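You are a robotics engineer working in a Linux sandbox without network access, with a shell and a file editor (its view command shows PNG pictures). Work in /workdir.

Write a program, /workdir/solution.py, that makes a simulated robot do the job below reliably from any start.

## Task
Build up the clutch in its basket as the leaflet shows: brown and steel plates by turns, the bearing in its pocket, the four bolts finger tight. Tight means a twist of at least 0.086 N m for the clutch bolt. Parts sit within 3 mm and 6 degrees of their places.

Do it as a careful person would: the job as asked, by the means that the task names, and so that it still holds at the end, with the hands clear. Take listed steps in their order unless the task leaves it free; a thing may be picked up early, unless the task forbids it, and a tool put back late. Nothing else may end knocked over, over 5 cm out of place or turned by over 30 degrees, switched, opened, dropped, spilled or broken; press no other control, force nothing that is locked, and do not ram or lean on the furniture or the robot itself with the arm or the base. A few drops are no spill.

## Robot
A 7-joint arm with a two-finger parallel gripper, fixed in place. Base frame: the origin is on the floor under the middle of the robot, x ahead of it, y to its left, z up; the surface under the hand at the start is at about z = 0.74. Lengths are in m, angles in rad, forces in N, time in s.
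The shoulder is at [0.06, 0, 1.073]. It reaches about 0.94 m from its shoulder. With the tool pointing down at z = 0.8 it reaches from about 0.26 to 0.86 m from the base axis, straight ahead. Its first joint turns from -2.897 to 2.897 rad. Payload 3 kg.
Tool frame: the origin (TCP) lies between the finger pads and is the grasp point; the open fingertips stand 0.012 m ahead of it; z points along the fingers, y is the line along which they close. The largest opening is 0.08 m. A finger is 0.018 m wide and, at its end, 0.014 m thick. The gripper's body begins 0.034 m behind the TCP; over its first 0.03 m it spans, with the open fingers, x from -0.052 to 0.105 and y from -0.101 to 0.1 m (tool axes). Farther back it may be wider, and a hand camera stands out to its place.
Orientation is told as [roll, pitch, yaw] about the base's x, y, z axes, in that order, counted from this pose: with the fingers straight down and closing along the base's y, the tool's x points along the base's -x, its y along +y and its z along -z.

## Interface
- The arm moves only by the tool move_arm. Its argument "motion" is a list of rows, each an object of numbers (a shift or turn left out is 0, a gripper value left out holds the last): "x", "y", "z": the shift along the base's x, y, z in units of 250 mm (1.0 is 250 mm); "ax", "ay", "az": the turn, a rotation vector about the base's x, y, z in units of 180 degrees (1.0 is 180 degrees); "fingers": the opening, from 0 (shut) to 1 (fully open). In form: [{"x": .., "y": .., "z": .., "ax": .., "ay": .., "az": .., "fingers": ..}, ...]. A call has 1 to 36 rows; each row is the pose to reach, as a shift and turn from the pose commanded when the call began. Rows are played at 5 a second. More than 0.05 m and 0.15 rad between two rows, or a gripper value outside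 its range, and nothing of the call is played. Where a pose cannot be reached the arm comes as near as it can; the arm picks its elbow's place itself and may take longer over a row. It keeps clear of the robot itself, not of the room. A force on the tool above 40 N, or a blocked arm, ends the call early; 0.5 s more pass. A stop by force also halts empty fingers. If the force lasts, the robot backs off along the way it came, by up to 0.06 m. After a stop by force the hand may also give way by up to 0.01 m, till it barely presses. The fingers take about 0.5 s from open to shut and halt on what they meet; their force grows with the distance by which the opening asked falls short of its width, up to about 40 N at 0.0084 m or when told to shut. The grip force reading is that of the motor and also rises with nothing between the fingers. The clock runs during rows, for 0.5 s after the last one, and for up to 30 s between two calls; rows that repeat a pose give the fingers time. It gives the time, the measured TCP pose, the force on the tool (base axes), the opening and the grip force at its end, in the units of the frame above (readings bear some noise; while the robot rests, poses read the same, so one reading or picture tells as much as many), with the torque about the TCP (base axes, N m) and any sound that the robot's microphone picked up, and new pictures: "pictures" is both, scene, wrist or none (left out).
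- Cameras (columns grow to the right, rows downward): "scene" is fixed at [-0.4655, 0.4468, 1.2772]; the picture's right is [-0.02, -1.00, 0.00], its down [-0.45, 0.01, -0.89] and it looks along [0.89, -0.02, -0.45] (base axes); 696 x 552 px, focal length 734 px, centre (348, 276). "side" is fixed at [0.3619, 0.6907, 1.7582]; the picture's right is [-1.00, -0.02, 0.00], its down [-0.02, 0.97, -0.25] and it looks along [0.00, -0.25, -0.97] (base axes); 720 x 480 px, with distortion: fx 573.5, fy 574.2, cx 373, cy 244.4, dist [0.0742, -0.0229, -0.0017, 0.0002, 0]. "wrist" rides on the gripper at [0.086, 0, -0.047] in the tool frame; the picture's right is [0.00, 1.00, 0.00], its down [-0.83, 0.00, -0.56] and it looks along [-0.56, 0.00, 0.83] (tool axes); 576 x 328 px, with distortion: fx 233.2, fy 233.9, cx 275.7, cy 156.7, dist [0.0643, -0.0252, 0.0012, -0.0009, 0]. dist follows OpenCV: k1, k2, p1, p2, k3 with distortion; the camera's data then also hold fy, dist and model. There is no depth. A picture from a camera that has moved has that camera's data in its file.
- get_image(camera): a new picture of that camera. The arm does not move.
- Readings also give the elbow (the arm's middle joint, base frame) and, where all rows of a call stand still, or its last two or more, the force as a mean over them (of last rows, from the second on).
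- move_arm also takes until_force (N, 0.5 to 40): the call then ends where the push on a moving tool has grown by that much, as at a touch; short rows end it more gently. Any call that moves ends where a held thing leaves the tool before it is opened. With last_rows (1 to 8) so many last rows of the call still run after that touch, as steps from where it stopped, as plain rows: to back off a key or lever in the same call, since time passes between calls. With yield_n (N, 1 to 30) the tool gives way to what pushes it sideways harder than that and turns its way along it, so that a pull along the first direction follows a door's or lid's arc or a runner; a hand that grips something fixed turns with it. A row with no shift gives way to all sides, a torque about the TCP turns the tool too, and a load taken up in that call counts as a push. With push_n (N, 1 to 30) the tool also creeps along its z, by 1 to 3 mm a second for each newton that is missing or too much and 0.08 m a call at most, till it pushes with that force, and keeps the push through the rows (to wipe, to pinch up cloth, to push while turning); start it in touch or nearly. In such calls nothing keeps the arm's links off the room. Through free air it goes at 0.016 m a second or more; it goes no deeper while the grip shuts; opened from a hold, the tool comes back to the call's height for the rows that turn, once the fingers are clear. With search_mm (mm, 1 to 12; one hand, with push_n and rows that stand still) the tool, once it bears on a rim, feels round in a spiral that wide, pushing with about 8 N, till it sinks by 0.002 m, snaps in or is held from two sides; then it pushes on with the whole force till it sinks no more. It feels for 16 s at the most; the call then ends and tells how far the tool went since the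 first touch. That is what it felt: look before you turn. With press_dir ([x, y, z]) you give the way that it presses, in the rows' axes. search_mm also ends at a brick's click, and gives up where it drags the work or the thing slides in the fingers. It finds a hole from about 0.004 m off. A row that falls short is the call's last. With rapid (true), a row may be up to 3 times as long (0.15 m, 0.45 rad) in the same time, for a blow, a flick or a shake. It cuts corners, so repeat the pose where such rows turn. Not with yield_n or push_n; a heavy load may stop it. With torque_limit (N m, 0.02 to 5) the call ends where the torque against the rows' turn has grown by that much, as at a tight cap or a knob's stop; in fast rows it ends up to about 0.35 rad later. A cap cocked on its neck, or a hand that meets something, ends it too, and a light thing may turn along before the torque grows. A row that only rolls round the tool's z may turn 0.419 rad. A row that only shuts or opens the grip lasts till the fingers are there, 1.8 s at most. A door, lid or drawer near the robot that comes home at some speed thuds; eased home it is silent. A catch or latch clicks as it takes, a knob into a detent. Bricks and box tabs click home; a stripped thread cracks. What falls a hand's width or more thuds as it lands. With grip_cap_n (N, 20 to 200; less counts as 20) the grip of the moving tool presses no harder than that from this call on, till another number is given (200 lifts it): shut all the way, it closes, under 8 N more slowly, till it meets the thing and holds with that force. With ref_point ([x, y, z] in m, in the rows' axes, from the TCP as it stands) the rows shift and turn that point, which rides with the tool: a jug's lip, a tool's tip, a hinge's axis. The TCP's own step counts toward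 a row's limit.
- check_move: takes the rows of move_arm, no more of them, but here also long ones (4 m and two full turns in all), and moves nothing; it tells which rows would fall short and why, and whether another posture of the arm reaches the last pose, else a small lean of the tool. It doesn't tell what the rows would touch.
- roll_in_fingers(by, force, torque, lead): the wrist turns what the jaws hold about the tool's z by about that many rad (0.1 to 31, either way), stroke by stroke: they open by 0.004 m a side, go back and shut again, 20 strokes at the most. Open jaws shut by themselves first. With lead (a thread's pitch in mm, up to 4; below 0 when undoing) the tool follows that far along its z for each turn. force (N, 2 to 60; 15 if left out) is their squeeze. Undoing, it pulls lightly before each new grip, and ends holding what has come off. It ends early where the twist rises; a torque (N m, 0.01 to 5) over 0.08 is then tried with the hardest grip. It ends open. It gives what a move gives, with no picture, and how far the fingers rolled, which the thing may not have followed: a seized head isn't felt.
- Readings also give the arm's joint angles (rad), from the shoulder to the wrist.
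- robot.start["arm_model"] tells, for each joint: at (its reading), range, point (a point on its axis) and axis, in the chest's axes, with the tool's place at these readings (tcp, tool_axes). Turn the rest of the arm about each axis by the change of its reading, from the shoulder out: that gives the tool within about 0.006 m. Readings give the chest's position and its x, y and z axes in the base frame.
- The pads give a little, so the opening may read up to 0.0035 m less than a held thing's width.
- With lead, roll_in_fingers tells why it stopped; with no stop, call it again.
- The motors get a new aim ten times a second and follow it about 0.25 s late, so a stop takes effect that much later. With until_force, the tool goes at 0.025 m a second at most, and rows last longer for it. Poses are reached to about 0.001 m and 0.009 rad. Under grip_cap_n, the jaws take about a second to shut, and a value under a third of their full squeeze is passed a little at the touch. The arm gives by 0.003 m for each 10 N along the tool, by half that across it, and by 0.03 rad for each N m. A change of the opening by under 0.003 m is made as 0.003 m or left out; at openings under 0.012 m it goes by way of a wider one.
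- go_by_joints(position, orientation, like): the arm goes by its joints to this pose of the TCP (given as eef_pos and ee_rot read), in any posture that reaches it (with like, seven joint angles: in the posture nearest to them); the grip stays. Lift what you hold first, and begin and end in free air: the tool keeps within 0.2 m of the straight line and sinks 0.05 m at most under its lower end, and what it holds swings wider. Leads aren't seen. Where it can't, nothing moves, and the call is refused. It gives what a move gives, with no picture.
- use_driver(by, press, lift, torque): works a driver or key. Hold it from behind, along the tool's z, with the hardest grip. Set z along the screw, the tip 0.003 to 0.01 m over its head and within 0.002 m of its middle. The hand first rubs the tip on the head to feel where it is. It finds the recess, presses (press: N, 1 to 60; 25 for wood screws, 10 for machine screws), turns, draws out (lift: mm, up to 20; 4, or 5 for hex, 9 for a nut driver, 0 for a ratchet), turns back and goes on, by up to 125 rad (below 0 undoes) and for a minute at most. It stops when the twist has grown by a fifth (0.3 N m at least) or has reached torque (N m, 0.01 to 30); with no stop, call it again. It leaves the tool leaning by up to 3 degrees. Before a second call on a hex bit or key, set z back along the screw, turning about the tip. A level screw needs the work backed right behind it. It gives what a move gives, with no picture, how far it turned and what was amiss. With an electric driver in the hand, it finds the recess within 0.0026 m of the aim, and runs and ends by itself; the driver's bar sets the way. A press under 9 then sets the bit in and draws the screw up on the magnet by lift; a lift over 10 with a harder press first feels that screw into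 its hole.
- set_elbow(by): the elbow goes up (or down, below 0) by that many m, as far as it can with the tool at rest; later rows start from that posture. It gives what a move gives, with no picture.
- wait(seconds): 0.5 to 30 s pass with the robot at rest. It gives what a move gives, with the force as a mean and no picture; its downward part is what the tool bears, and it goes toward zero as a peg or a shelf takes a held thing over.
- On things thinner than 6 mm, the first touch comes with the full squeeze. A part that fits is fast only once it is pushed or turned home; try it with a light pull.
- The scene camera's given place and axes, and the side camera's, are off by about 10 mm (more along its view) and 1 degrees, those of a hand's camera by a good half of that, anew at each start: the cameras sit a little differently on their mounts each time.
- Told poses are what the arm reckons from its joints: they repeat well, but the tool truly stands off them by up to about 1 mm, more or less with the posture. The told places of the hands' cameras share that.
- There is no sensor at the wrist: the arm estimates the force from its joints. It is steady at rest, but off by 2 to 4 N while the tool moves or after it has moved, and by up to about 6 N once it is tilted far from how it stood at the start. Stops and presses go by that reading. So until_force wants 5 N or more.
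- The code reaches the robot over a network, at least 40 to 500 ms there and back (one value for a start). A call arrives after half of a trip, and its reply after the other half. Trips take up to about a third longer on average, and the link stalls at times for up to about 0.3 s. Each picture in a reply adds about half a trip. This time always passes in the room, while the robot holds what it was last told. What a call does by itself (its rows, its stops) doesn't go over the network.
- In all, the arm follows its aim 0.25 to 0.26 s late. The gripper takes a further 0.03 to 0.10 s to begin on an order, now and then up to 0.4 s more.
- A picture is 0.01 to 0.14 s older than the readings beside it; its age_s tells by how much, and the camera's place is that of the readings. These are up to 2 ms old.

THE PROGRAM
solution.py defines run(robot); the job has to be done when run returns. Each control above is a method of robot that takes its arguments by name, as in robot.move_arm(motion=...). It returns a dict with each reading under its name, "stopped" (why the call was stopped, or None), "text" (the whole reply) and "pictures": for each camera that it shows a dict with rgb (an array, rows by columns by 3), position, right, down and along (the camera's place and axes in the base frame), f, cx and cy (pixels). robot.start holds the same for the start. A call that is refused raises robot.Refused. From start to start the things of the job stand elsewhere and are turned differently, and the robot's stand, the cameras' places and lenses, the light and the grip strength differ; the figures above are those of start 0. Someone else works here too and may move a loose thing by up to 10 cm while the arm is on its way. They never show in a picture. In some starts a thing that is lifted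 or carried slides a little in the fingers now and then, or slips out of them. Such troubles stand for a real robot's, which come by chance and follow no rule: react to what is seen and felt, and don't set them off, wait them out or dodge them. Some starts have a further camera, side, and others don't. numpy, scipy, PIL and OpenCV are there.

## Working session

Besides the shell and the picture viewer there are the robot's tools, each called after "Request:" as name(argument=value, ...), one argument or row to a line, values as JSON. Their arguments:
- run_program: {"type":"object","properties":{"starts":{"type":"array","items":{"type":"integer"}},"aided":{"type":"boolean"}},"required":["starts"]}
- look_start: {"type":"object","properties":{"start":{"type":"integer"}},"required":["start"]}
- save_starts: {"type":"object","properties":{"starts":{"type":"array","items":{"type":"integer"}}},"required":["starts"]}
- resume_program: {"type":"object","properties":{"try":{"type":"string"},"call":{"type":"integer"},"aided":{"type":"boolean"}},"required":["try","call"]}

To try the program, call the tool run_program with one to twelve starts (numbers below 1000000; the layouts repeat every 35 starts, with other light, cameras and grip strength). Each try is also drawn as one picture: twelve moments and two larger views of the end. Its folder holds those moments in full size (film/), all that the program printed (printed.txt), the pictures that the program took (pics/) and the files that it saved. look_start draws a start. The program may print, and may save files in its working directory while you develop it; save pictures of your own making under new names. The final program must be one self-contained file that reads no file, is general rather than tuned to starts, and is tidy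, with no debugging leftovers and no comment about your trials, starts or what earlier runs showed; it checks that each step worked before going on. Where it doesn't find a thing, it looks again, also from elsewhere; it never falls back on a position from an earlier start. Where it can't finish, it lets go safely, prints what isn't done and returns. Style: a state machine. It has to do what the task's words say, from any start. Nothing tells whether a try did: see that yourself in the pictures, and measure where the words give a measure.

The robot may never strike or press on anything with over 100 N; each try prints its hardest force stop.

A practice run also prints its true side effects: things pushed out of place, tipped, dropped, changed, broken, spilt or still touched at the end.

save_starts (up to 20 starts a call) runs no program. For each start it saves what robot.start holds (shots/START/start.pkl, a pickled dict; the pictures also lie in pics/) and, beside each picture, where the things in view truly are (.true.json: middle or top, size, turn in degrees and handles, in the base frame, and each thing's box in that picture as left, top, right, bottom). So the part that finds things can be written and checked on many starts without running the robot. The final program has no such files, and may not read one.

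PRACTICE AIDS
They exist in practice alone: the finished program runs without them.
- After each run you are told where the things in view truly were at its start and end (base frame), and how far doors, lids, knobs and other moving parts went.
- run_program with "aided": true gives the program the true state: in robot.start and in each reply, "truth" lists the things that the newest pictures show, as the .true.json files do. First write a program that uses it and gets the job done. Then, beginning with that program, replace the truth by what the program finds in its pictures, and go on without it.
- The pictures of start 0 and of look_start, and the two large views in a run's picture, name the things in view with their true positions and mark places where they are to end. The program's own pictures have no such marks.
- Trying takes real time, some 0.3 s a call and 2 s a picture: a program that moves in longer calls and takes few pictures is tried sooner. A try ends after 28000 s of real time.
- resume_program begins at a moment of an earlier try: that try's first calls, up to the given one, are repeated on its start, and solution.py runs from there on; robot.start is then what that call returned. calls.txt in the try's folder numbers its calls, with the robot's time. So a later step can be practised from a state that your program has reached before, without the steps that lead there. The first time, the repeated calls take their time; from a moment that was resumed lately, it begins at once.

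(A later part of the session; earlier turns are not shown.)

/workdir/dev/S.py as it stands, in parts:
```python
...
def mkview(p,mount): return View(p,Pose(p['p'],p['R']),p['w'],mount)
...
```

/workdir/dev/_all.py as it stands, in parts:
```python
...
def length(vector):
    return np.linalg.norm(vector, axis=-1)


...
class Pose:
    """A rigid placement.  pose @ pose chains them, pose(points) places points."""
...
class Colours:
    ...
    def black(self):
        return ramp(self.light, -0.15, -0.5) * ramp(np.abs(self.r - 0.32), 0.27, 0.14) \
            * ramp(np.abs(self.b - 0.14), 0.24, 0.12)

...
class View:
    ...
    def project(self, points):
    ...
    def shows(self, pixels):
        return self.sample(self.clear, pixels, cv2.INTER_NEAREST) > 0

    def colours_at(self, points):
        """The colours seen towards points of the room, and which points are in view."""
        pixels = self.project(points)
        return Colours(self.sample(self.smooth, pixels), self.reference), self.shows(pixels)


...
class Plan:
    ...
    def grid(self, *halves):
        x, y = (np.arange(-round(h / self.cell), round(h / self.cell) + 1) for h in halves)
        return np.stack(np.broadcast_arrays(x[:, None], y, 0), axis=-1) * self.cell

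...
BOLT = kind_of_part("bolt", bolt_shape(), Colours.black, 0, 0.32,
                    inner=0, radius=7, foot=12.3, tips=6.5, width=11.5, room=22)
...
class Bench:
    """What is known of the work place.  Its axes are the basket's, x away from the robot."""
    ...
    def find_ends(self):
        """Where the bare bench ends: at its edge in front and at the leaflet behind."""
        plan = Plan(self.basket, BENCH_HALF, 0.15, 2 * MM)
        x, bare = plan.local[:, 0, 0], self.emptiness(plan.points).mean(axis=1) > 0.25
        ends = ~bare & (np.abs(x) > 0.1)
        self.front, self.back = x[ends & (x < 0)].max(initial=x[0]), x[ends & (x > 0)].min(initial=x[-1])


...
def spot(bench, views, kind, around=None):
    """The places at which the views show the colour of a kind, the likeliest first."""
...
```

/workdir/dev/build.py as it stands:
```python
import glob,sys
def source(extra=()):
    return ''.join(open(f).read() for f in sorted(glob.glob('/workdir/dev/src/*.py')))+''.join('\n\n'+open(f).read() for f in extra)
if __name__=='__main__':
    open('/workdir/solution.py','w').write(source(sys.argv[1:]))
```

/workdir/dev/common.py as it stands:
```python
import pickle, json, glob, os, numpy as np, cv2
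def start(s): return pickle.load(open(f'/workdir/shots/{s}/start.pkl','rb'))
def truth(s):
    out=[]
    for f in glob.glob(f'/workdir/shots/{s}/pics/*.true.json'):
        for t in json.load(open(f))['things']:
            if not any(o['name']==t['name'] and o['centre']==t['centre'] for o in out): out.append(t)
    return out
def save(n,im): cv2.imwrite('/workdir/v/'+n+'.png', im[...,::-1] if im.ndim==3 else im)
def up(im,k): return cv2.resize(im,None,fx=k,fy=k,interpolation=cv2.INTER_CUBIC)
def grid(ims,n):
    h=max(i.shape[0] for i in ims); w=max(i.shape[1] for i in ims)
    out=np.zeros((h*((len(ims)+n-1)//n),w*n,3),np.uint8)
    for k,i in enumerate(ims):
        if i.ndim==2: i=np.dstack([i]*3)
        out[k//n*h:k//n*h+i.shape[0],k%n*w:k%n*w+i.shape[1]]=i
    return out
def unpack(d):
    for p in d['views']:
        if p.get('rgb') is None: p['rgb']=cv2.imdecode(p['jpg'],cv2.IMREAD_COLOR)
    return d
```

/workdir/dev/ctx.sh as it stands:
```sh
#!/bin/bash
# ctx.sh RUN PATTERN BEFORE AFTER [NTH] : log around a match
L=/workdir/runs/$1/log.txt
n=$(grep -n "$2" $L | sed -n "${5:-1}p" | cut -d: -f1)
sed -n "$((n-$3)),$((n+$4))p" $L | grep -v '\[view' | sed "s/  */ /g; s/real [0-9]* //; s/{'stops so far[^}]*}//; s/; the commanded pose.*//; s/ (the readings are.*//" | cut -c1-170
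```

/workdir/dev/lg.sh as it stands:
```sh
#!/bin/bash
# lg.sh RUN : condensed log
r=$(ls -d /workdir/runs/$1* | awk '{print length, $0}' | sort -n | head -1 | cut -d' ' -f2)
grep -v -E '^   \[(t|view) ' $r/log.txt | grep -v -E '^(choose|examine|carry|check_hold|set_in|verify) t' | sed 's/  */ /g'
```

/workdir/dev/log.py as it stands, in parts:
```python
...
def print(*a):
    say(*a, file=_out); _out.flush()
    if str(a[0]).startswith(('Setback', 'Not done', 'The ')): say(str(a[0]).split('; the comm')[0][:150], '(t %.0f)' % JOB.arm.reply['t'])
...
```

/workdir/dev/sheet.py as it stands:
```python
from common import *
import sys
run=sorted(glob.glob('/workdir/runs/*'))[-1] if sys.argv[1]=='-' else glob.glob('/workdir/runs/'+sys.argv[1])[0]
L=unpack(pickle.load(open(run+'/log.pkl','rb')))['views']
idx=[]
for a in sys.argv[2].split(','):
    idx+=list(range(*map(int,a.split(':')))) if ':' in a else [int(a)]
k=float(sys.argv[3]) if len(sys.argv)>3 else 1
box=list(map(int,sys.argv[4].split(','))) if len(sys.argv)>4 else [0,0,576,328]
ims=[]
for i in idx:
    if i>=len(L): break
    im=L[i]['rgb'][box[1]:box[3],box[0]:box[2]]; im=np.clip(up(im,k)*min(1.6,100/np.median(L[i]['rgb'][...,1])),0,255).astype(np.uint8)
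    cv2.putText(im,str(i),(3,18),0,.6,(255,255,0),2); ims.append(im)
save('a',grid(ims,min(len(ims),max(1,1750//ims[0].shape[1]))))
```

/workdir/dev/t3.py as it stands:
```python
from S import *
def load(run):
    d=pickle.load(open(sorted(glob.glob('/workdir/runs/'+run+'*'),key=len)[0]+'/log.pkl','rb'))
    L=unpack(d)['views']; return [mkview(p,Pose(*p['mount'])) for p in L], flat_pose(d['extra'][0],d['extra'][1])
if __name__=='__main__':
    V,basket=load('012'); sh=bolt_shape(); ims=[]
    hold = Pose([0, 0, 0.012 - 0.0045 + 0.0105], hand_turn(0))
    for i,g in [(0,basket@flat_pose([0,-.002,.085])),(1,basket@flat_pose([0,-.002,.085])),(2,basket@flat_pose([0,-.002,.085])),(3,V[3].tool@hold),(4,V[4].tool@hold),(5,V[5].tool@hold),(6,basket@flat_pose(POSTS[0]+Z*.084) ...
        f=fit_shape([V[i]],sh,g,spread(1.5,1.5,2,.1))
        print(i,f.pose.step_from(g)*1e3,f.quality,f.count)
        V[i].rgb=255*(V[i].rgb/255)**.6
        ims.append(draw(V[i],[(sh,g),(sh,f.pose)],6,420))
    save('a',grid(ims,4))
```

```bash
cd /workdir/dev; for r in 73 76 78; do echo == $r; ./lg.sh 028_start$r | grep -B8 -A10 'bolt is not where' | cut -c1-150; grep -n -B8 'bolt is not where' ../runs/028_start$r/log.txt | grep view; done
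```

```text
== 73
 stroke w 11.2 F [ 5.1 3.4 -1.1] off [18.79 17.22 97.46] q [0.686, 0.389, 0.368, 2.265, -0.284, 0.524, 0.995]
 stroke w 11.2 F [ 2.8 -1.5 0.6] off [18.29 17.43 97.66] q [0.721, 0.384, 0.337, 2.265, -0.265, 0.527, 0.981]
 stroke w 10.9 F [ 2.6 3.2 -1.9] off [18.57 17.15 97.86] q [0.714, 0.384, 0.34, 2.267, -0.26, 0.52, 0.977]
 stroke w 10.9 F [ 4.6 4.4 -0.6] off [18.86 17.15 97.96] q [0.717, 0.382, 0.339, 2.269, -0.267, 0.517, 0.984]
 stroke w 10.9 F [ 2.5 1.8 -0.7] off [18.5 17.36 97.56] q [0.74, 0.38, 0.316, 2.271, -0.253, 0.515, 0.967]
 stroke w 10.9 F [ 3.3 1. -0.8] off [18.5 17.36 97.36] q [0.757, 0.379, 0.302, 2.269, -0.236, 0.518, 0.958]
 seated q 0.68 n 43 off [ 0.58 0.21 0.59 0.06 0.15 -0. ]
 measure bolt q 0.30 at [ -7.5 -92.52 7.4 ] tilt 101.0
Setback: the bolt is not where it was
recover t 887
survey t 890
 measure bolt q 0.44 at [ -7.4 -92.92 7.44] tilt 101.0
 measure bolt q 0.53 at [ 61.71 -82.24 7.39] tilt 101.0
 measure bolt q 0.35 at [ 34.83 -139.09 7.38] tilt 101.0
 measure bolt q 0.29 at [-234.77 -197.43 15.54] tilt 0.1
 measure bolt q 0.12 at [-238.15 -7.83 7.4 ] tilt 101.0
 measure bolt q 0.24 at [-239.24 181.58 13.67] tilt 104.4
 measure bolt q 0.14 at [-234.75 -134.96 15.51] tilt 0.1
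 measure bolt q 0.34 at [ -7.41 -92.74 7.38] tilt 101.0
--
 stroke w 10.9 F [ 3.9 0.1 -2.1] off [-16.57 17.2 97.56] q [0.656, 0.319, 0.405, 2.388, -0.258, 0.468, 0.972]
 stroke w 10.9 F [ 2.7 -0.7 -1.5] off [-16.85 17.2 97.36] q [0.661, 0.319, 0.401, 2.386, -0.262, 0.471, 0.981]
 seated q 0.62 n 43 off [ 0.41 0.3 0.68 -0.17 0.26 -0. ]
 measure bolt q 0.44 at [ 61.23 -82.42 7.37] tilt 101.0
 grasp cost 3.21 own 0.00 final False twist 112 lean 0 r 558 yaw 117 room 21 obstruction 0.10 tips 1.5
pick t 1326
 hover q 0.40 n 48 moved [ 0.54 0.17 -0.05 -0.04 -0.2 -0.6 ]
put_down t 1342
Setback: the bolt is not where it was
recover t 1360
survey t 1363
 measure bolt q 0.59 at [108.84 -54.97 7.4 ] tilt 101.0
 measure bolt q 0.26 at [-239.09 130.98 15.55] tilt 0.2
 measure bolt q 0.23 at [-240.42 85.81 7.4 ] tilt 101.0
 measure bolt q 0.26 at [-239.09 130.98 15.55] tilt 0.2
 measure bolt q 0.47 at [109.22 -55.39 7.38] tilt 101.0
 grasp cost 1.14 own 0.21 final True twist 111 lean 12 r 614 yaw 118 room 22 obstruction 0.00 tips 1.0
pick t 1397
 hover q 0.36 n 52 moved [-0.43 0.12 0.14 -0.08 -0.16 -0.72]
758-   [view 121]
760-   [view 122]
1066-   [view 156]
1068-   [view 157]
== 76
 hover q 0.26 n 42 moved [-0.64 -0.9 0.07 -0.08 0.24 3.13]
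put_down t 971
 measure bolt q 0.50 at [ 77.69 127.22 6.93] tilt 107.4
 grasp cost 3.09 own 0.00 final False twist 96 lean 0 r 634 yaw 106 room 21 obstruction 0.00 tips 1.5
pick t 991
 hover q 0.16 n 59 moved [ 0.58 -0.06 -0.12 -0.01 0.01 -0.2 ]
put_down t 1006
 measure bolt q 0.21 at [ 93.96 131.06 7.39] tilt 101.0
Setback: the bolt is not where it was
recover t 1020
survey t 1024
 measure bolt q 0.41 at [ 88.71 -72.86 7.36] tilt 101.0
 measure bolt q 0.46 at [ 12.47 -76.17 4.99] tilt 95.8
 measure bolt q 0.36 at [ 93.13 132.03 12.72] tilt 122.3
 measure bolt q 0.29 at [-239.76 155.44 15.56] tilt 0.1
 measure bolt q 0.29 at [-244.11 -167.41 13.45] tilt 113.0
 measure bolt q 0.29 at [-244.11 -167.41 13.45] tilt 113.0
 measure bolt q 0.22 at [-238.76 125.08 15.54] tilt 0.1
 measure bolt q 0.43 at [ 12.36 -75.27 7.4 ] tilt 101.0
835-   [view 135]
837-   [view 136]
== 78
 stroke w 10.9 F [-6.3 -0.8 0. ] off [-18.19 18.32 97.14] q [0.168, 0.525, -0.148, 1.995, 0.122, 0.625, 0.71]
 stroke w 10.9 F [-5. -1.1 -0.4] off [-17.89 17.82 98.04] q [0.164, 0.524, -0.148, 1.995, 0.12, 0.625, 0.712]
 stroke w 10.9 F [-4.3 -1. -0.9] off [-18.09 17.92 97.24] q [0.164, 0.524, -0.147, 1.998, 0.119, 0.618, 0.709]
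 stroke w 10.9 F [-6.6 -1.7 0.6] off [-18.09 18.22 97.54] q [0.164, 0.524, -0.145, 1.995, 0.115, 0.625, 0.716]
 stroke w 10.9 F [-4.5 0.3 -0.4] off [-17.99 18.12 97.24] q [0.164, 0.525, -0.145, 1.995, 0.115, 0.627, 0.716]
 stroke w 10.6 F [-5.2 -0.9 -0.7] off [-17.89 18.02 97.54] q [0.162, 0.524, -0.145, 1.997, 0.115, 0.621, 0.716]
 stroke w 10.6 F [-4.4 -2.7 -0.3] off [-18.19 18.12 97.74] q [0.162, 0.524, -0.143, 1.997, 0.112, 0.625, 0.714]
 seated q 0.68 n 42 off [ 0.28 -0.3 0.78 0.25 0.54 -0. ]
Setback: the bolt is not where it was
recover t 1015
survey t 1018
 measure bolt q 0.51 at [ -51.83 -171.03 6.71] tilt 106.2
 measure bolt q 0.51 at [ -51.83 -171.03 6.71] tilt 106.2
 measure bolt q 0.14 at [-47.4 305.08 15.87] tilt 0.0
 measure bolt q 0.16 at [-233.62 -80.76 15.51] tilt 94.4
 measure bolt q 0.09 at [-231.52 -254.7 7.4 ] tilt 101.0
 measure bolt q 0.16 at [-233.62 -80.76 15.51] tilt 94.4
 measure bolt q 0.13 at [72.63 52.86 7.4 ] tilt 101.0
 measure bolt q 0.43 at [ -52.19 -171.57 7.4 ] tilt 101.0
826-   [view 113]
831-   [view 114]
833-   [view 115]
```

```bash
cd /workdir/dev; python3 sheet.py 028_start70 43,44,45,69 1.5; cp ../v/a.png ../v/b.png; python3 sheet.py 028_start73 121,122,156,157 1.5; cp ../v/a.png ../v/c.png;  python3 sheet.py 028_start76 132,133,135,136 1.5
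```

```text
(no output)
```

View /workdir/v/b.png

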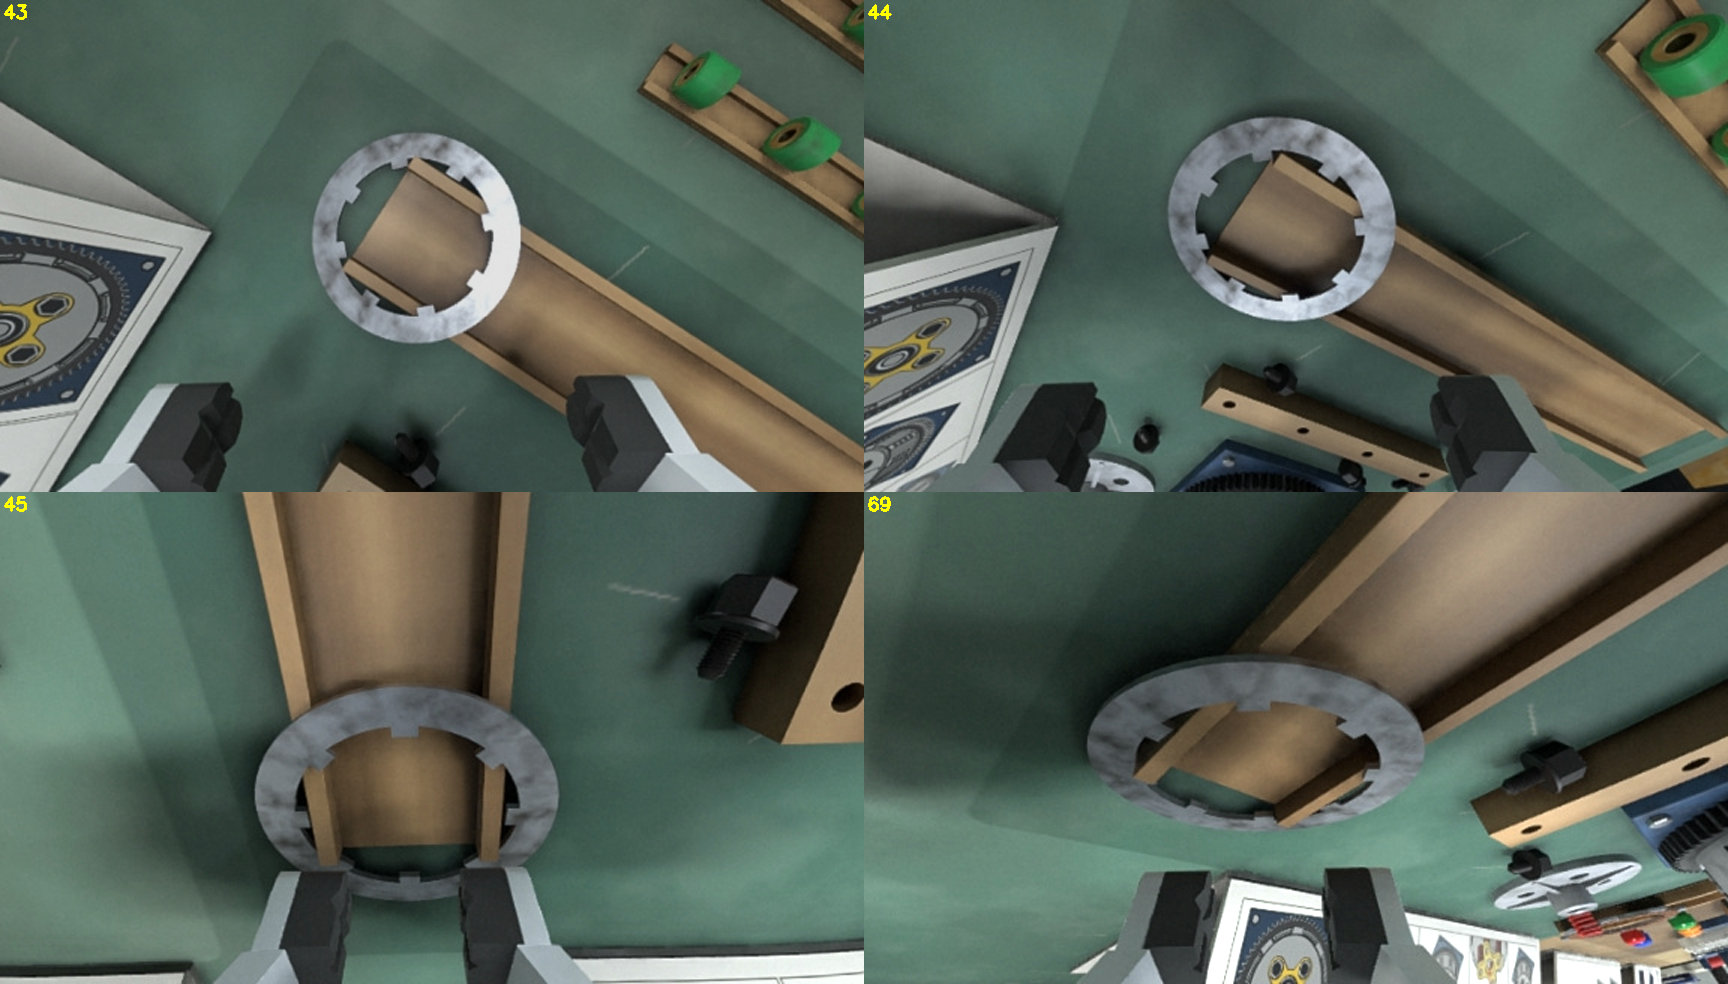

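View /workdir/v/c.png

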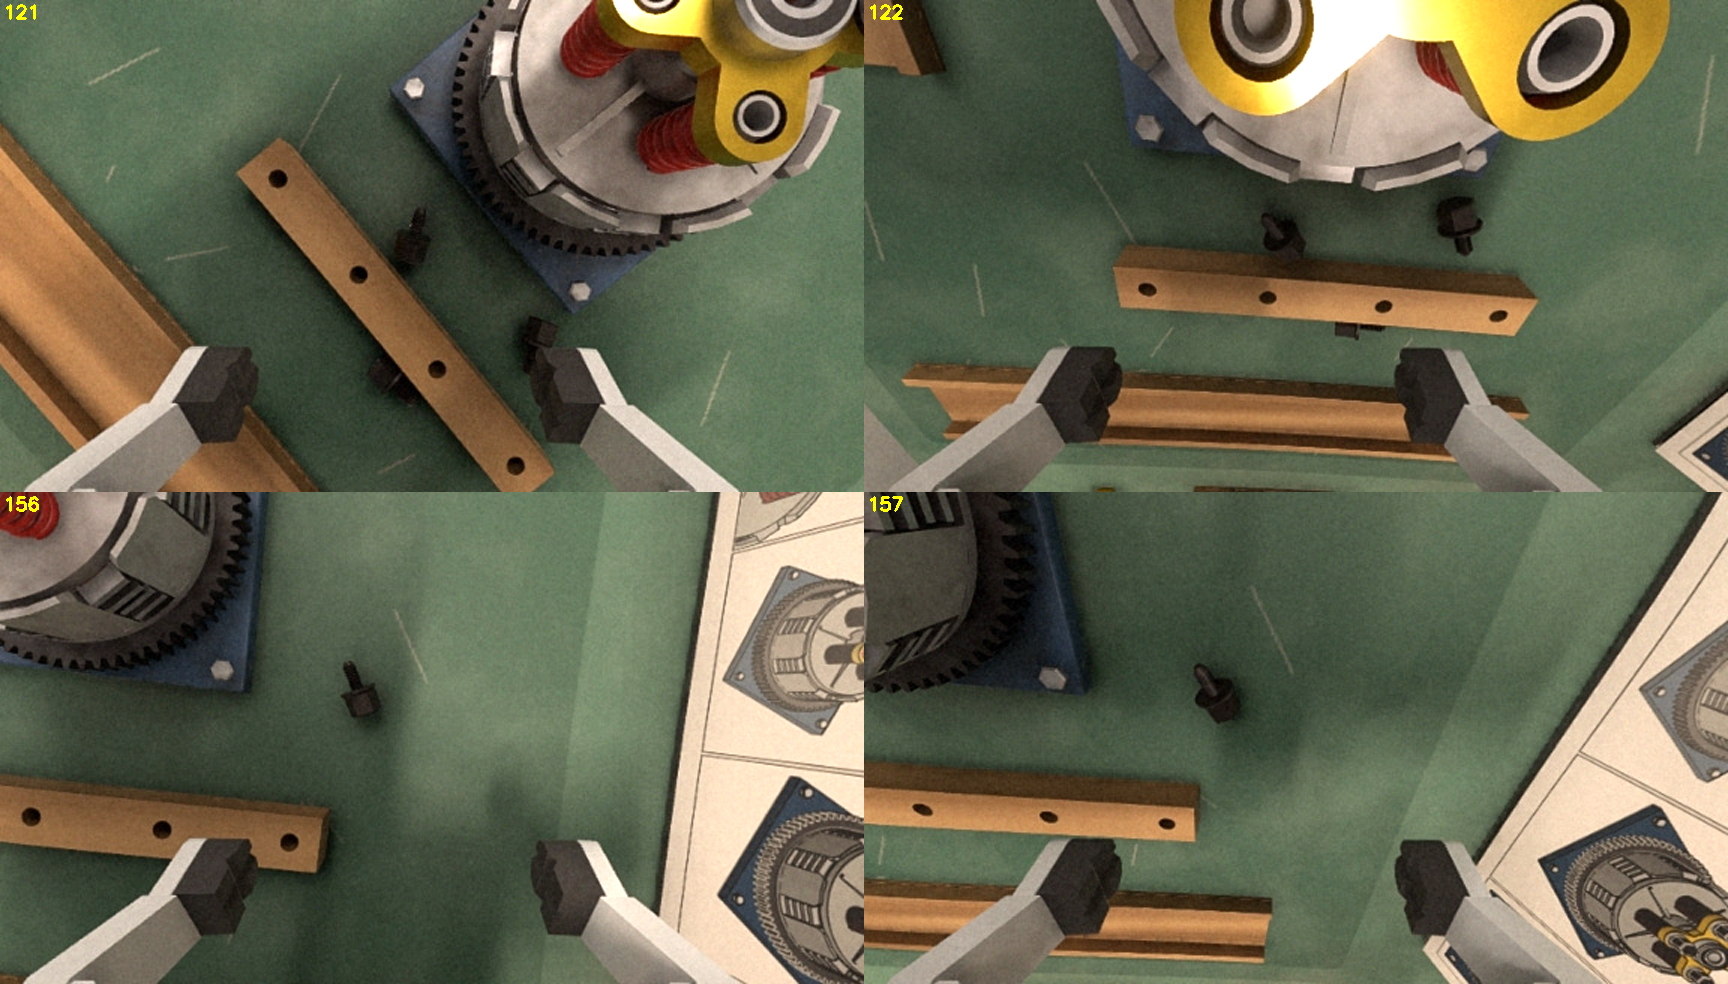

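```bash
cd /workdir/dev; cat S.py common.py; cat > u1.py <<'E'
from t3 import *
import sys
def truth_list(p):
    t=p['truth']; return t if isinstance(t,list) else sum((list(v) for v in t.values()),[])
for run in sorted(glob.glob('/workdir/runs/02[78]_*')):
    try: d=pickle.load(open(run+'/log.pkl','rb'))
    except Exception as e: print(run,e); continue
    L=unpack(d)['views']; rows=[]
    for p in L[::2]:
        if p['hold'] or not p['truth']: continue
        v=mkview(p,Pose(*p['mount']))
        for x in truth_list(p):
            if 'clutch bolt' in x['name'] and x['centre'][2]<0.76:
                c=np.array(x['centre'])
                if length(c-v.camera.p)>0.25: continue
                px=v.project(c[None])
                if not v.shows(px)[0]: continue
                pts=c+np.array([[0,0,0],[.001,0,0],[0,.001,0],[-.001,0,0],[0,-.001,0]])
                col,_=v.colours_at(pts)
                if np.median(col.light)<-0.1: rows.append([np.median(col.r),np.median(col.b),np.median(col.light),np.mean(col.black())])
    rows=np.array(rows)
    if len(rows): print(run[-10:],len(rows),'r',np.percentile(rows[:,0],[10,50,90]).round(2),'b',np.percentile(rows[:,1],[10,50,90]).round(2),'l',np.percentile(rows[:,2],[10,50,90]).round(2),'black',np.percentile(rows[:,3],[10,50]).round(2))
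E
python3 u1.py
```

```text
from common import *
import build
open('/workdir/dev/_all.py','w').write(build.source())
from _all import *
np.set_printoptions(suppress=True,linewidth=170,precision=2)
NOM=Pose([.086,0,-.0479],np.array([[0,1,0],[-.827,0,-.5622],[-.5622,0,.827]]).T)
def mkview(p,mount): return View(p,Pose(p['p'],p['R']),p['w'],mount)
def draw(view,items,k=3,size=None,gain=1.0,centre=None):
    im=np.clip(up(view.rgb,k)*gain,0,255).astype(np.uint8); allp=[]
    for n,(shape,pose) in enumerate(items):
        _,px,nr,b=seen_outline(view,shape,pose); allp.append(px)
        for q,m in zip(px,nr):
            c=(q+.5)*k-.5; t=np.array([m[1],-m[0]])*1.5
            cv2.line(im,tuple(((c-t)*16).astype(int)),tuple(((c+t)*16).astype(int)),[(255,255,0),(0,255,255),(255,0,255)][n%3],1,cv2.LINE_AA,4)
    if size:
        a=allp[0] if len(allp[0]) else view.project(items[0][1].p)[None]; c=((a.min(0)+a.max(0))/2 if centre is None else view.project(centre))*k
        im=cv2.getRectSubPix(im,(size,size),(float(round(c[0]))+.5,float(round(c[1]))+.5))
    return im
import pickle, json, glob, os, numpy as np, cv2
def start(s): return pickle.load(open(f'/workdir/shots/{s}/start.pkl','rb'))
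def truth(s):
    out=[]
    for f in glob.glob(f'/workdir/shots/{s}/pics/*.true.json'):
        for t in json.load(open(f))['things']:
            if not any(o['name']==t['name'] and o['centre']==t['centre'] for o in out): out.append(t)
    return out
def save(n,im): cv2.imwrite('/workdir/v/'+n+'.png', im[...,::-1] if im.ndim==3 else im)
def up(im,k): return cv2.resize(im,None,fx=k,fy=k,interpolation=cv2.INTER_CUBIC)
def grid(ims,n):
    h=max(i.shape[0] for i in ims); w=max(i.shape[1] for i in ims)
    out=np.zeros((h*((len(ims)+n-1)//n),w*n,3),np.uint8)
    for k,i in enumerate(ims):
        if i.ndim==2: i=np.dstack([i]*3)
        out[k//n*h:k//n*h+i.shape[0],k%n*w:k%n*w+i.shape[1]]=i
    return out
def unpack(d):
    for p in d['views']:
        if p.get('rgb') is None: p['rgb']=cv2.imdecode(p['jpg'],cv2.IMREAD_COLOR)
    return d
/workdir/runs/027_start36 [Errno 2] No such file or directory: '/workdir/runs/027_start36/log.pkl'
/workdir/runs/027_start39 [Errno 2] No such file or directory: '/workdir/runs/027_start39/log.pkl'
/workdir/runs/027_start44 [Errno 2] No such file or directory: '/workdir/runs/027_start44/log.pkl'
/workdir/runs/027_start47 [Errno 2] No such file or directory: '/workdir/runs/027_start47/log.pkl'
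/workdir/runs/027_start53 [Errno 2] No such file or directory: '/workdir/runs/027_start53/log.pkl'
/workdir/runs/027_start59 [Errno 2] No such file or directory: '/workdir/runs/027_start59/log.pkl'
/workdir/runs/027_start62 [Errno 2] No such file or directory: '/workdir/runs/027_start62/log.pkl'
/workdir/runs/027_start68 [Errno 2] No such file or directory: '/workdir/runs/027_start68/log.pkl'
28_start70 41 r [0.17 0.28 0.31] b [0.04 0.1  0.11] l [-1.62 -1.24 -0.46] black [0.55 1.  ]
28_start72 23 r [0.23 0.32 0.43] b [-0.02  0.12  0.13] l [-1.52 -0.98 -0.77] black [0.57 1.  ]
28_start73 31 r [0.28 0.32 0.39] b [-0.05  0.1   0.16] l [-1.86 -1.34 -0.69] black [0.43 0.94]
28_start75 22 r [0.19 0.3  0.32] b [0.05 0.11 0.13] l [-1.59 -1.14 -0.64] black [0.79 1.  ]
28_start76 26 r [0.13 0.24 0.29] b [0.05 0.1  0.13] l [-1.66 -1.2  -0.71] black [0.68 0.95]
28_start77 36 r [0.24 0.28 0.32] b [0.05 0.1  0.14] l [-1.71 -1.19 -0.69] black [0.86 1.  ]
28_start78 29 r [0.28 0.3  0.33] b [0.   0.08 0.13] l [-1.89 -1.31 -0.62] black [0.7  0.98]
28_start80 27 r [0.25 0.29 0.34] b [0.01 0.08 0.13] l [-1.59 -1.18 -0.56] black [0.78 1.  ]
28_start81 26 r [0.17 0.31 0.36] b [-0.02  0.07  0.13] l [-1.95 -1.45 -0.81] black [0.43 0.98]
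28_start83 31 r [0.22 0.27 0.3 ] b [0.06 0.11 0.12] l [-1.62 -1.12 -0.82] black [0.92 1.  ]
28_start84 32 r [0.19 0.27 0.34] b [0.06 0.1  0.13] l [-1.6  -1.05 -0.65] black [0.79 1.  ]
28_start85 16 r [0.23 0.28 0.41] b [-0.08  0.1   0.13] l [-1.74 -1.47 -0.98] black [0.61 1.  ]
```

```bash
cd /workdir/dev; cat > u2.py <<'E'
from t3 import *
V,basket=load('028_start73')
bench=Bench(basket); bench.overview=V[7:13]; bench.find_ends(); print(bench.front,bench.back)
import re
log=open('/workdir/runs/028_start73/log.txt').read()
# survey views
for m in re.finditer(r'survey t (\d+)\n(.*?)choose t',log,re.S):
    idx=[int(i) for i in re.findall(r'\[view (\d+)\]',m.group(2))]
    bench.overview=[V[i] for i in idx]; bench.find_ends(); print(m.group(1),idx,bench.front,bench.back)
    print(spot(bench,V[156:158],BOLT,basket([.109,-.055,0])))
E
python3 u2.py; python3 sheet.py 028_start76 130,131,132,133,135,136 1
```

```text
-0.244 0.2
42 [10, 11, 12, 13, 14, 15] -0.242 0.252
[array([0.43, 0.48, 0.76])]
604 [94, 95, 96, 97, 98, 99] -0.242 0.254
[array([0.43, 0.48, 0.76])]
890 [123, 124, 125, 126, 127, 128] -0.24 0.252
[array([0.43, 0.48, 0.76])]
1363 [158, 159, 160, 161, 162, 163] -0.242 0.252
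[array([0.43, 0.48, 0.76])]
```

View /workdir/v/a.png

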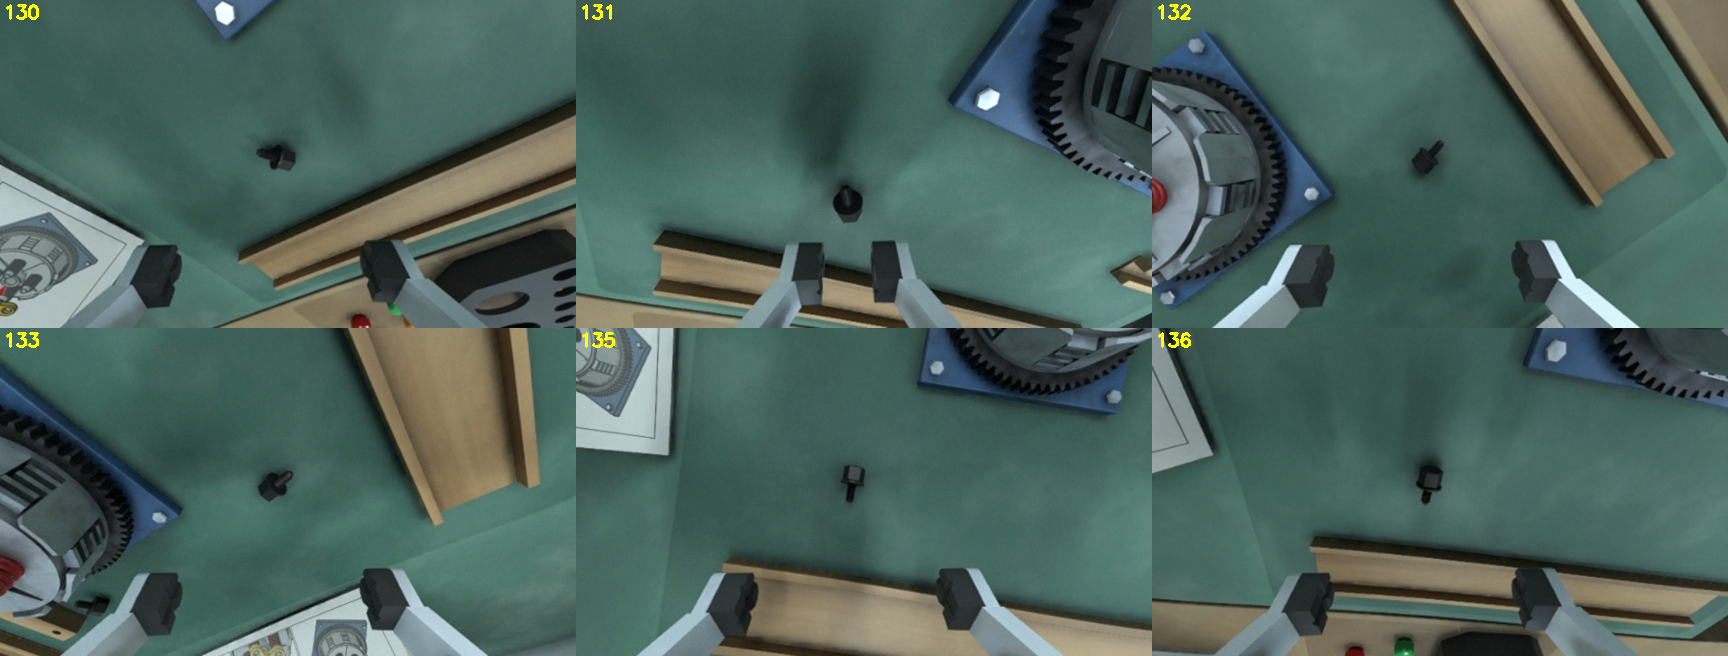

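```bash
cd /workdir/dev; cat > u3.py <<'E'
from t3 import *
def truth_list(p):
    t=p['truth']; return t if isinstance(t,list) else sum((list(v) for v in t.values()),[])
d=pickle.load(open('/workdir/runs/028_start76/log.pkl','rb')); L=unpack(d)['views']; ims=[]
for i,p in enumerate(L):
    v=mkview(p,Pose(*p['mount']))
    for x in truth_list(p):
        if 'bearing' in x['name']:
            c=np.array(x['centre']); px=v.project(c[None])
            if length(c-v.camera.p)<0.16 and v.shows(px)[0] and not p['hold'] and len(ims)<18 and i>85:
                print(i,x['centre'],x.get('tilt'),x.get('size'))
                im=cv2.getRectSubPix(p['rgb'],(70,70),tuple(map(float,px[0]))); im=up(im,4); cv2.putText(im,'%d %s'%(i,x.get('tilt',0)),(3,18),0,.6,(255,255,0),2); ims.append(im)
save('a',grid(ims,6))
E
python3 u3.py; for r in 028_start73 028_start76 028_start77 028_start78 027_start68; do echo == $r; ./ctx.sh $r 'slipped' 9 2; done
```

```text
96 [0.376, 0.175, 0.745] 0 [0.026, 0.026, 0.01]
98 [0.376, 0.175, 0.745] 0 [0.026, 0.026, 0.01]
119 [0.456, 0.376, 0.82] 180 [0.026, 0.026, 0.01]
125 [0.457, 0.375, 0.82] 180 [0.026, 0.026, 0.01]
151 [0.456, 0.376, 0.82] 180 [0.026, 0.026, 0.01]
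160 [0.456, 0.376, 0.82] 180 [0.026, 0.026, 0.01]
166 [0.456, 0.375, 0.82] 180 [0.026, 0.026, 0.01]
== 028_start73
== 028_start76
== 028_start77
== 028_start78
== 027_start68sed: invalid option -- '9'
Usage: sed [OPTION]... {script-only-if-no-other-script} [input-file]...

  -n, --quiet, --silent
                 suppress automatic printing of pattern space
      --debug
                 annotate program execution
  -e script, --expression=script
                 add the script to the commands to be executed
  -f script-file, --file=script-file
                 add the contents of script-file to the commands to be executed
  --follow-symlinks
                 follow symlinks when processing in place
  -i[SUFFIX], --in-place[=SUFFIX]
                 edit files in place (makes backup if SUFFIX supplied)
  -l N, --line-length=N
                 specify the desired line-wrap length for the 'l' command
  --posix
                 disable all GNU extensions.
  -E, -r, --regexp-extended
                 use extended regular expressions in the script
                 (for portability use POSIX -E).
  -s, --separate
                 consider files as separate rather than as a single,
                 continuous long stream.
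      --sandbox
                 operate in sandbox mode (disable e/r/w commands).
  -u, --unbuffered
                 load minimal amounts of data from the input files and flush
                 the output buffers more often
  -z, --null-data
                 separate lines by NUL characters
      --help     display this help and exit
      --version  output version information and exit

If no -e, --expression, -f, or --file option is given, then the first
non-option argument is taken as the sed script to interpret.  All
remaining arguments are names of input files; if no input files are
specified, then the standard input is read.

GNU sed home page: <https://www.gnu.org/software/sed/>.
General help using GNU software: <https://www.gnu.org/gethelp/>.
sed: invalid option -- '9'
Usage: sed [OPTION]... {script-only-if-no-other-script} [input-file]...

  -n, --quiet, --silent
                 suppress automatic printing of pattern space
      --debug
                 annotate program execution
  -e script, --expression=script
                 add the script to the commands to be executed
  -f script-file, --file=script-file
                 add the contents of script-file to the commands to be executed
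  --follow-symlinks
                 follow symlinks when processing in place
  -i[SUFFIX], --in-place[=SUFFIX]
                 edit files in place (makes backup if SUFFIX supplied)
  -l N, --line-length=N
                 specify the desired line-wrap length for the 'l' command
  --posix
                 disable all GNU extensions.
  -E, -r, --regexp-extended
                 use extended regular expressions in the script
                 (for portability use POSIX -E).
  -s, --separate
                 consider files as separate rather than as a single,
                 continuous long stream.
      --sandbox
                 operate in sandbox mode (disable e/r/w commands).
  -u, --unbuffered
                 load minimal amounts of data from the input files and flush
                 the output buffers more often
  -z, --null-data
                 separate lines by NUL characters
      --help     display this help and exit
      --version  output version information and exit

If no -e, --expression, -f, or --file option is given, then the first
non-option argument is taken as the sed script to interpret.  All
remaining arguments are names of input files; if no input files are
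specified, then the standard input is read.

GNU sed home page: <https://www.gnu.org/software/sed/>.
General help using GNU software: <https://www.gnu.org/gethelp/>.
sed: invalid option -- '9'
Usage: sed [OPTION]... {script-only-if-no-other-script} [input-file]...

  -n, --quiet, --silent
                 suppress automatic printing of pattern space
      --debug
                 annotate program execution
  -e script, --expression=script
                 add the script to the commands to be executed
  -f script-file, --file=script-file
                 add the contents of script-file to the commands to be executed
  --follow-symlinks
                 follow symlinks when processing in place
  -i[SUFFIX], --in-place[=SUFFIX]
                 edit files in place (makes backup if SUFFIX supplied)
  -l N, --line-length=N
                 specify the desired line-wrap length for the 'l' command
  --posix
                 disable all GNU extensions.
  -E, -r, --regexp-extended
                 use extended regular expressions in the script
                 (for portability use POSIX -E).
  -s, --separate
                 consider files as separate rather than as a single,
                 continuous long stream.
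      --sandbox
                 operate in sandbox mode (disable e/r/w commands).
  -u, --unbuffered
                 load minimal amounts of data from the input files and flush
                 the output buffers more often
  -z, --null-data
                 separate lines by NUL characters
      --help     display this help and exit
      --version  output version information and exit

If no -e, --expression, -f, or --file option is given, then the first
non-option argument is taken as the sed script to interpret.  All
remaining arguments are names of input files; if no input files are
specified, then the standard input is read.

GNU sed home page: <https://www.gnu.org/software/sed/>.
General help using GNU software: <https://www.gnu.org/gethelp/>.
sed: invalid option -- '9'
Usage: sed [OPTION]... {script-only-if-no-other-script} [input-file]...

  -n, --quiet, --silent
                 suppress automatic printing of pattern space
      --debug
                 annotate program execution
  -e script, --expression=script
                 add the script to the commands to be executed
  -f script-file, --file=script-file
                 add the contents of script-file to the commands to be executed
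  --follow-symlinks
                 follow symlinks when processing in place
  -i[SUFFIX], --in-place[=SUFFIX]
                 edit files in place (makes backup if SUFFIX supplied)
  -l N, --line-length=N
                 specify the desired line-wrap length for the 'l' command
  --posix
                 disable all GNU extensions.
  -E, -r, --regexp-extended
                 use extended regular expressions in the script
                 (for portability use POSIX -E).
  -s, --separate
                 consider files as separate rather than as a single,
                 continuous long stream.
      --sandbox
                 operate in sandbox mode (disable e/r/w commands).
  -u, --unbuffered
                 load minimal amounts of data from the input files and flush
                 the output buffers more often
  -z, --null-data
                 separate lines by NUL characters
      --help     display this help and exit
      --version  output version information and exit

If no -e, --expression, -f, or --file option is given, then the first
non-option argument is taken as the sed script to interpret.  All
remaining arguments are names of input files; if no input files are
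specified, then the standard input is read.

GNU sed home page: <https://www.gnu.org/software/sed/>.
General help using GNU software: <https://www.gnu.org/gethelp/>.
sed: invalid option -- '9'
Usage: sed [OPTION]... {script-only-if-no-other-script} [input-file]...

  -n, --quiet, --silent
                 suppress automatic printing of pattern space
      --debug
                 annotate program execution
  -e script, --expression=script
                 add the script to the commands to be executed
  -f script-file, --file=script-file
                 add the contents of script-file to the commands to be executed
  --follow-symlinks
                 follow symlinks when processing in place
  -i[SUFFIX], --in-place[=SUFFIX]
                 edit files in place (makes backup if SUFFIX supplied)
  -l N, --line-length=N
                 specify the desired line-wrap length for the 'l' command
  --posix
                 disable all GNU extensions.
  -E, -r, --regexp-extended
                 use extended regular expressions in the script
                 (for portability use POSIX -E).
  -s, --separate
                 consider files as separate rather than as a single,
                 continuous long stream.
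      --sandbox
                 operate in sandbox mode (disable e/r/w commands).
  -u, --unbuffered
                 load minimal amounts of data from the input files and flush
                 the output buffers more often
  -z, --null-data
                 separate lines by NUL characters
      --help     display this help and exit
      --version  output version information and exit

If no -e, --expression, -f, or --file option is given, then the first
non-option argument is taken as the sed script to interpret.  All
remaining arguments are names of input files; if no input files are
specified, then the standard input is read.

GNU sed home page: <https://www.gnu.org/software/sed/>.
General help using GNU software: <https://www.gnu.org/gethelp/>.
```

View /workdir/v/a.png

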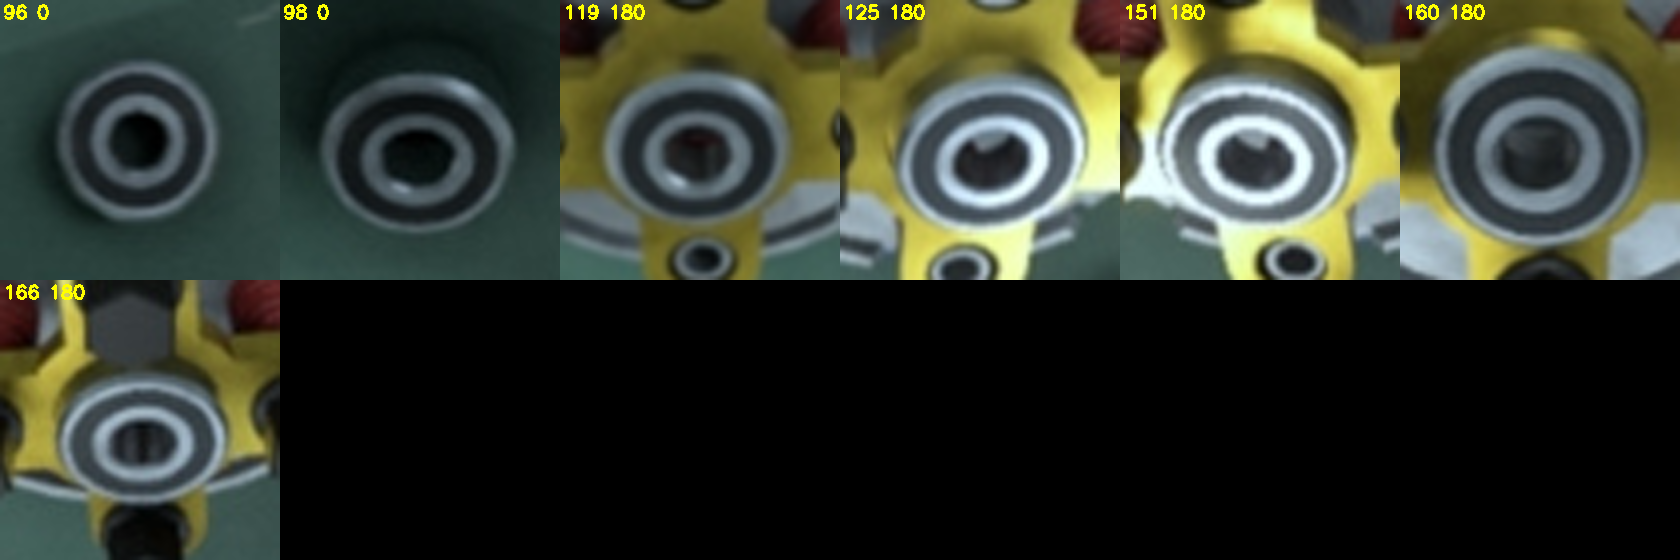

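```bash
cd /workdir/dev; for r in 028_start73 028_start76 028_start77 028_start78 027_start68; do echo == $r; grep -n -i 'slip\|left the\|leaves' ../runs/$r/log.txt | cut -c1-260 | head -5; done; grep -h Setback ../runs/02[78]*/log.txt | cut -c1-110 | sort | uniq -c
```

```text
== 028_start73
539:   [t 599.3 real 512 n4 p [184.1 470.3 779.3] err [ 0.4  0.3  0.3  0.3  1.4 10.1] F [0.9, 0.0, -0.7, 0.07] w 0.0 g 18 stopped in row 4: the held thing left the tool; the commanded pose is now the measured one {'stopped in row 4': 'the held thing left the t
540:Setback: the hand was stopped on its way up: stopped in row 4: the held thing left the tool; the commanded pose is now the measured one
1061:   [t 1351.1 real 1541 n12 p [462.8 491.4 772.4] err [-0.1 -0.2 18.5 -1.7  1.1 -0. ] F [1.4, -0.9, -1.6, 0.19] w 0.0 g 18 stopped in row 4: the held thing left the tool; the commanded pose is now the measured one {'stopped in row 4': 'the held thing left 
== 028_start76
588:   [t 660.8 real 566 n25 p [415.3 275.2 837. ] err [ -40.9 -102.   -13.5    4.6    5.5 -163.5] F [0.8, -0.5, -1.5, -0.12] w 0.0 g 23 stopped in row 11: the held thing left the tool; the commanded pose is now the measured one {'stopped in row 11': 'the held
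589:Setback: the arm was stopped on its way: stopped in row 11: the held thing left the tool; the commanded pose is now the measured one
== 028_start77
591:   [t 717.1 real 609 n23 p [416.2 427.6 859.6] err [ -4.7 -55.3   8.7  -0.3   2.6 138.5] F [-2.1, -2.5, 0.8, 0.16] w 0.0 g 32 stopped in row 15: the held thing left the tool; the commanded pose is now the measured one {'stopped in row 15': 'the held thing 
592:Setback: the arm was stopped on its way: stopped in row 15: the held thing left the tool; the commanded pose is now the measured one
== 028_start78
579:   [t 632.1 real 561 n25 p [687.8  -6.1 850. ] err [ 0.1 -0.1 -0.4 -0.3 -0.7  2.1] F [1.2, 0.2, 0.6, 0.1] w 0.0 g 32 stopped in row 24: the held thing left the tool; the commanded pose is now the measured one {'stopped in row 24': 'the held thing left the 
580:Setback: the arm was stopped on its way: stopped in row 24: the held thing left the tool; the commanded pose is now the measured one
== 027_start68
569:   [t 657.0 real 682 n13 p [194.3 547.7 839.7] err [-120.3   29.9   -6.1   -2.    -0.7  -31.2] F [-0.5, -0.6, 0.5, -0.26] w 0.0 g 20 stopped in row 3: the held thing left the tool; the commanded pose is now the measured one {'stops so far': '1, the hardest
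570:Setback: the arm was stopped on its way: stopped in row 3: the held thing left the tool; the commanded pose is now the measured one
      1 Setback: no brown plate is in sight
      1 Setback: no viewpoint is within reach
      1 Setback: the arm was stopped on its way: stopped in row 11: the held thing left the tool; the commanded pose i
      1 Setback: the arm was stopped on its way: stopped in row 15: the held thing left the tool; the commanded pose i
      1 Setback: the arm was stopped on its way: stopped in row 24: the held thing left the tool; the commanded pose i
      1 Setback: the arm was stopped on its way: stopped in row 3: the held thing left the tool; the commanded pose is
      2 Setback: the bearing does not sit in its place
      1 Setback: the bearing is not under the hand
      1 Setback: the bearing is not where it was
      4 Setback: the bolt is not where it was
      1 Setback: the brown plate cannot be set in as it is held
      3 Setback: the brown plate is not where it was
      1 Setback: the fingers do not get at the bolt
      3 Setback: the fingers do not get at the steel plate
      5 Setback: the fingers missed the steel plate
      1 Setback: the hand was stopped on its way up: stopped in row 2: the force on the tool passed its limit at 40 N 
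      1 Setback: the hand was stopped on its way up: stopped in row 4: the held thing left the tool; the commanded pos
      2 Setback: the lifter plate does not sit in its place
      2 Setback: the lifter plate is not where it was
      1 Setback: the spring is not where it was
      2 Setback: the steel plate is not where it was
```

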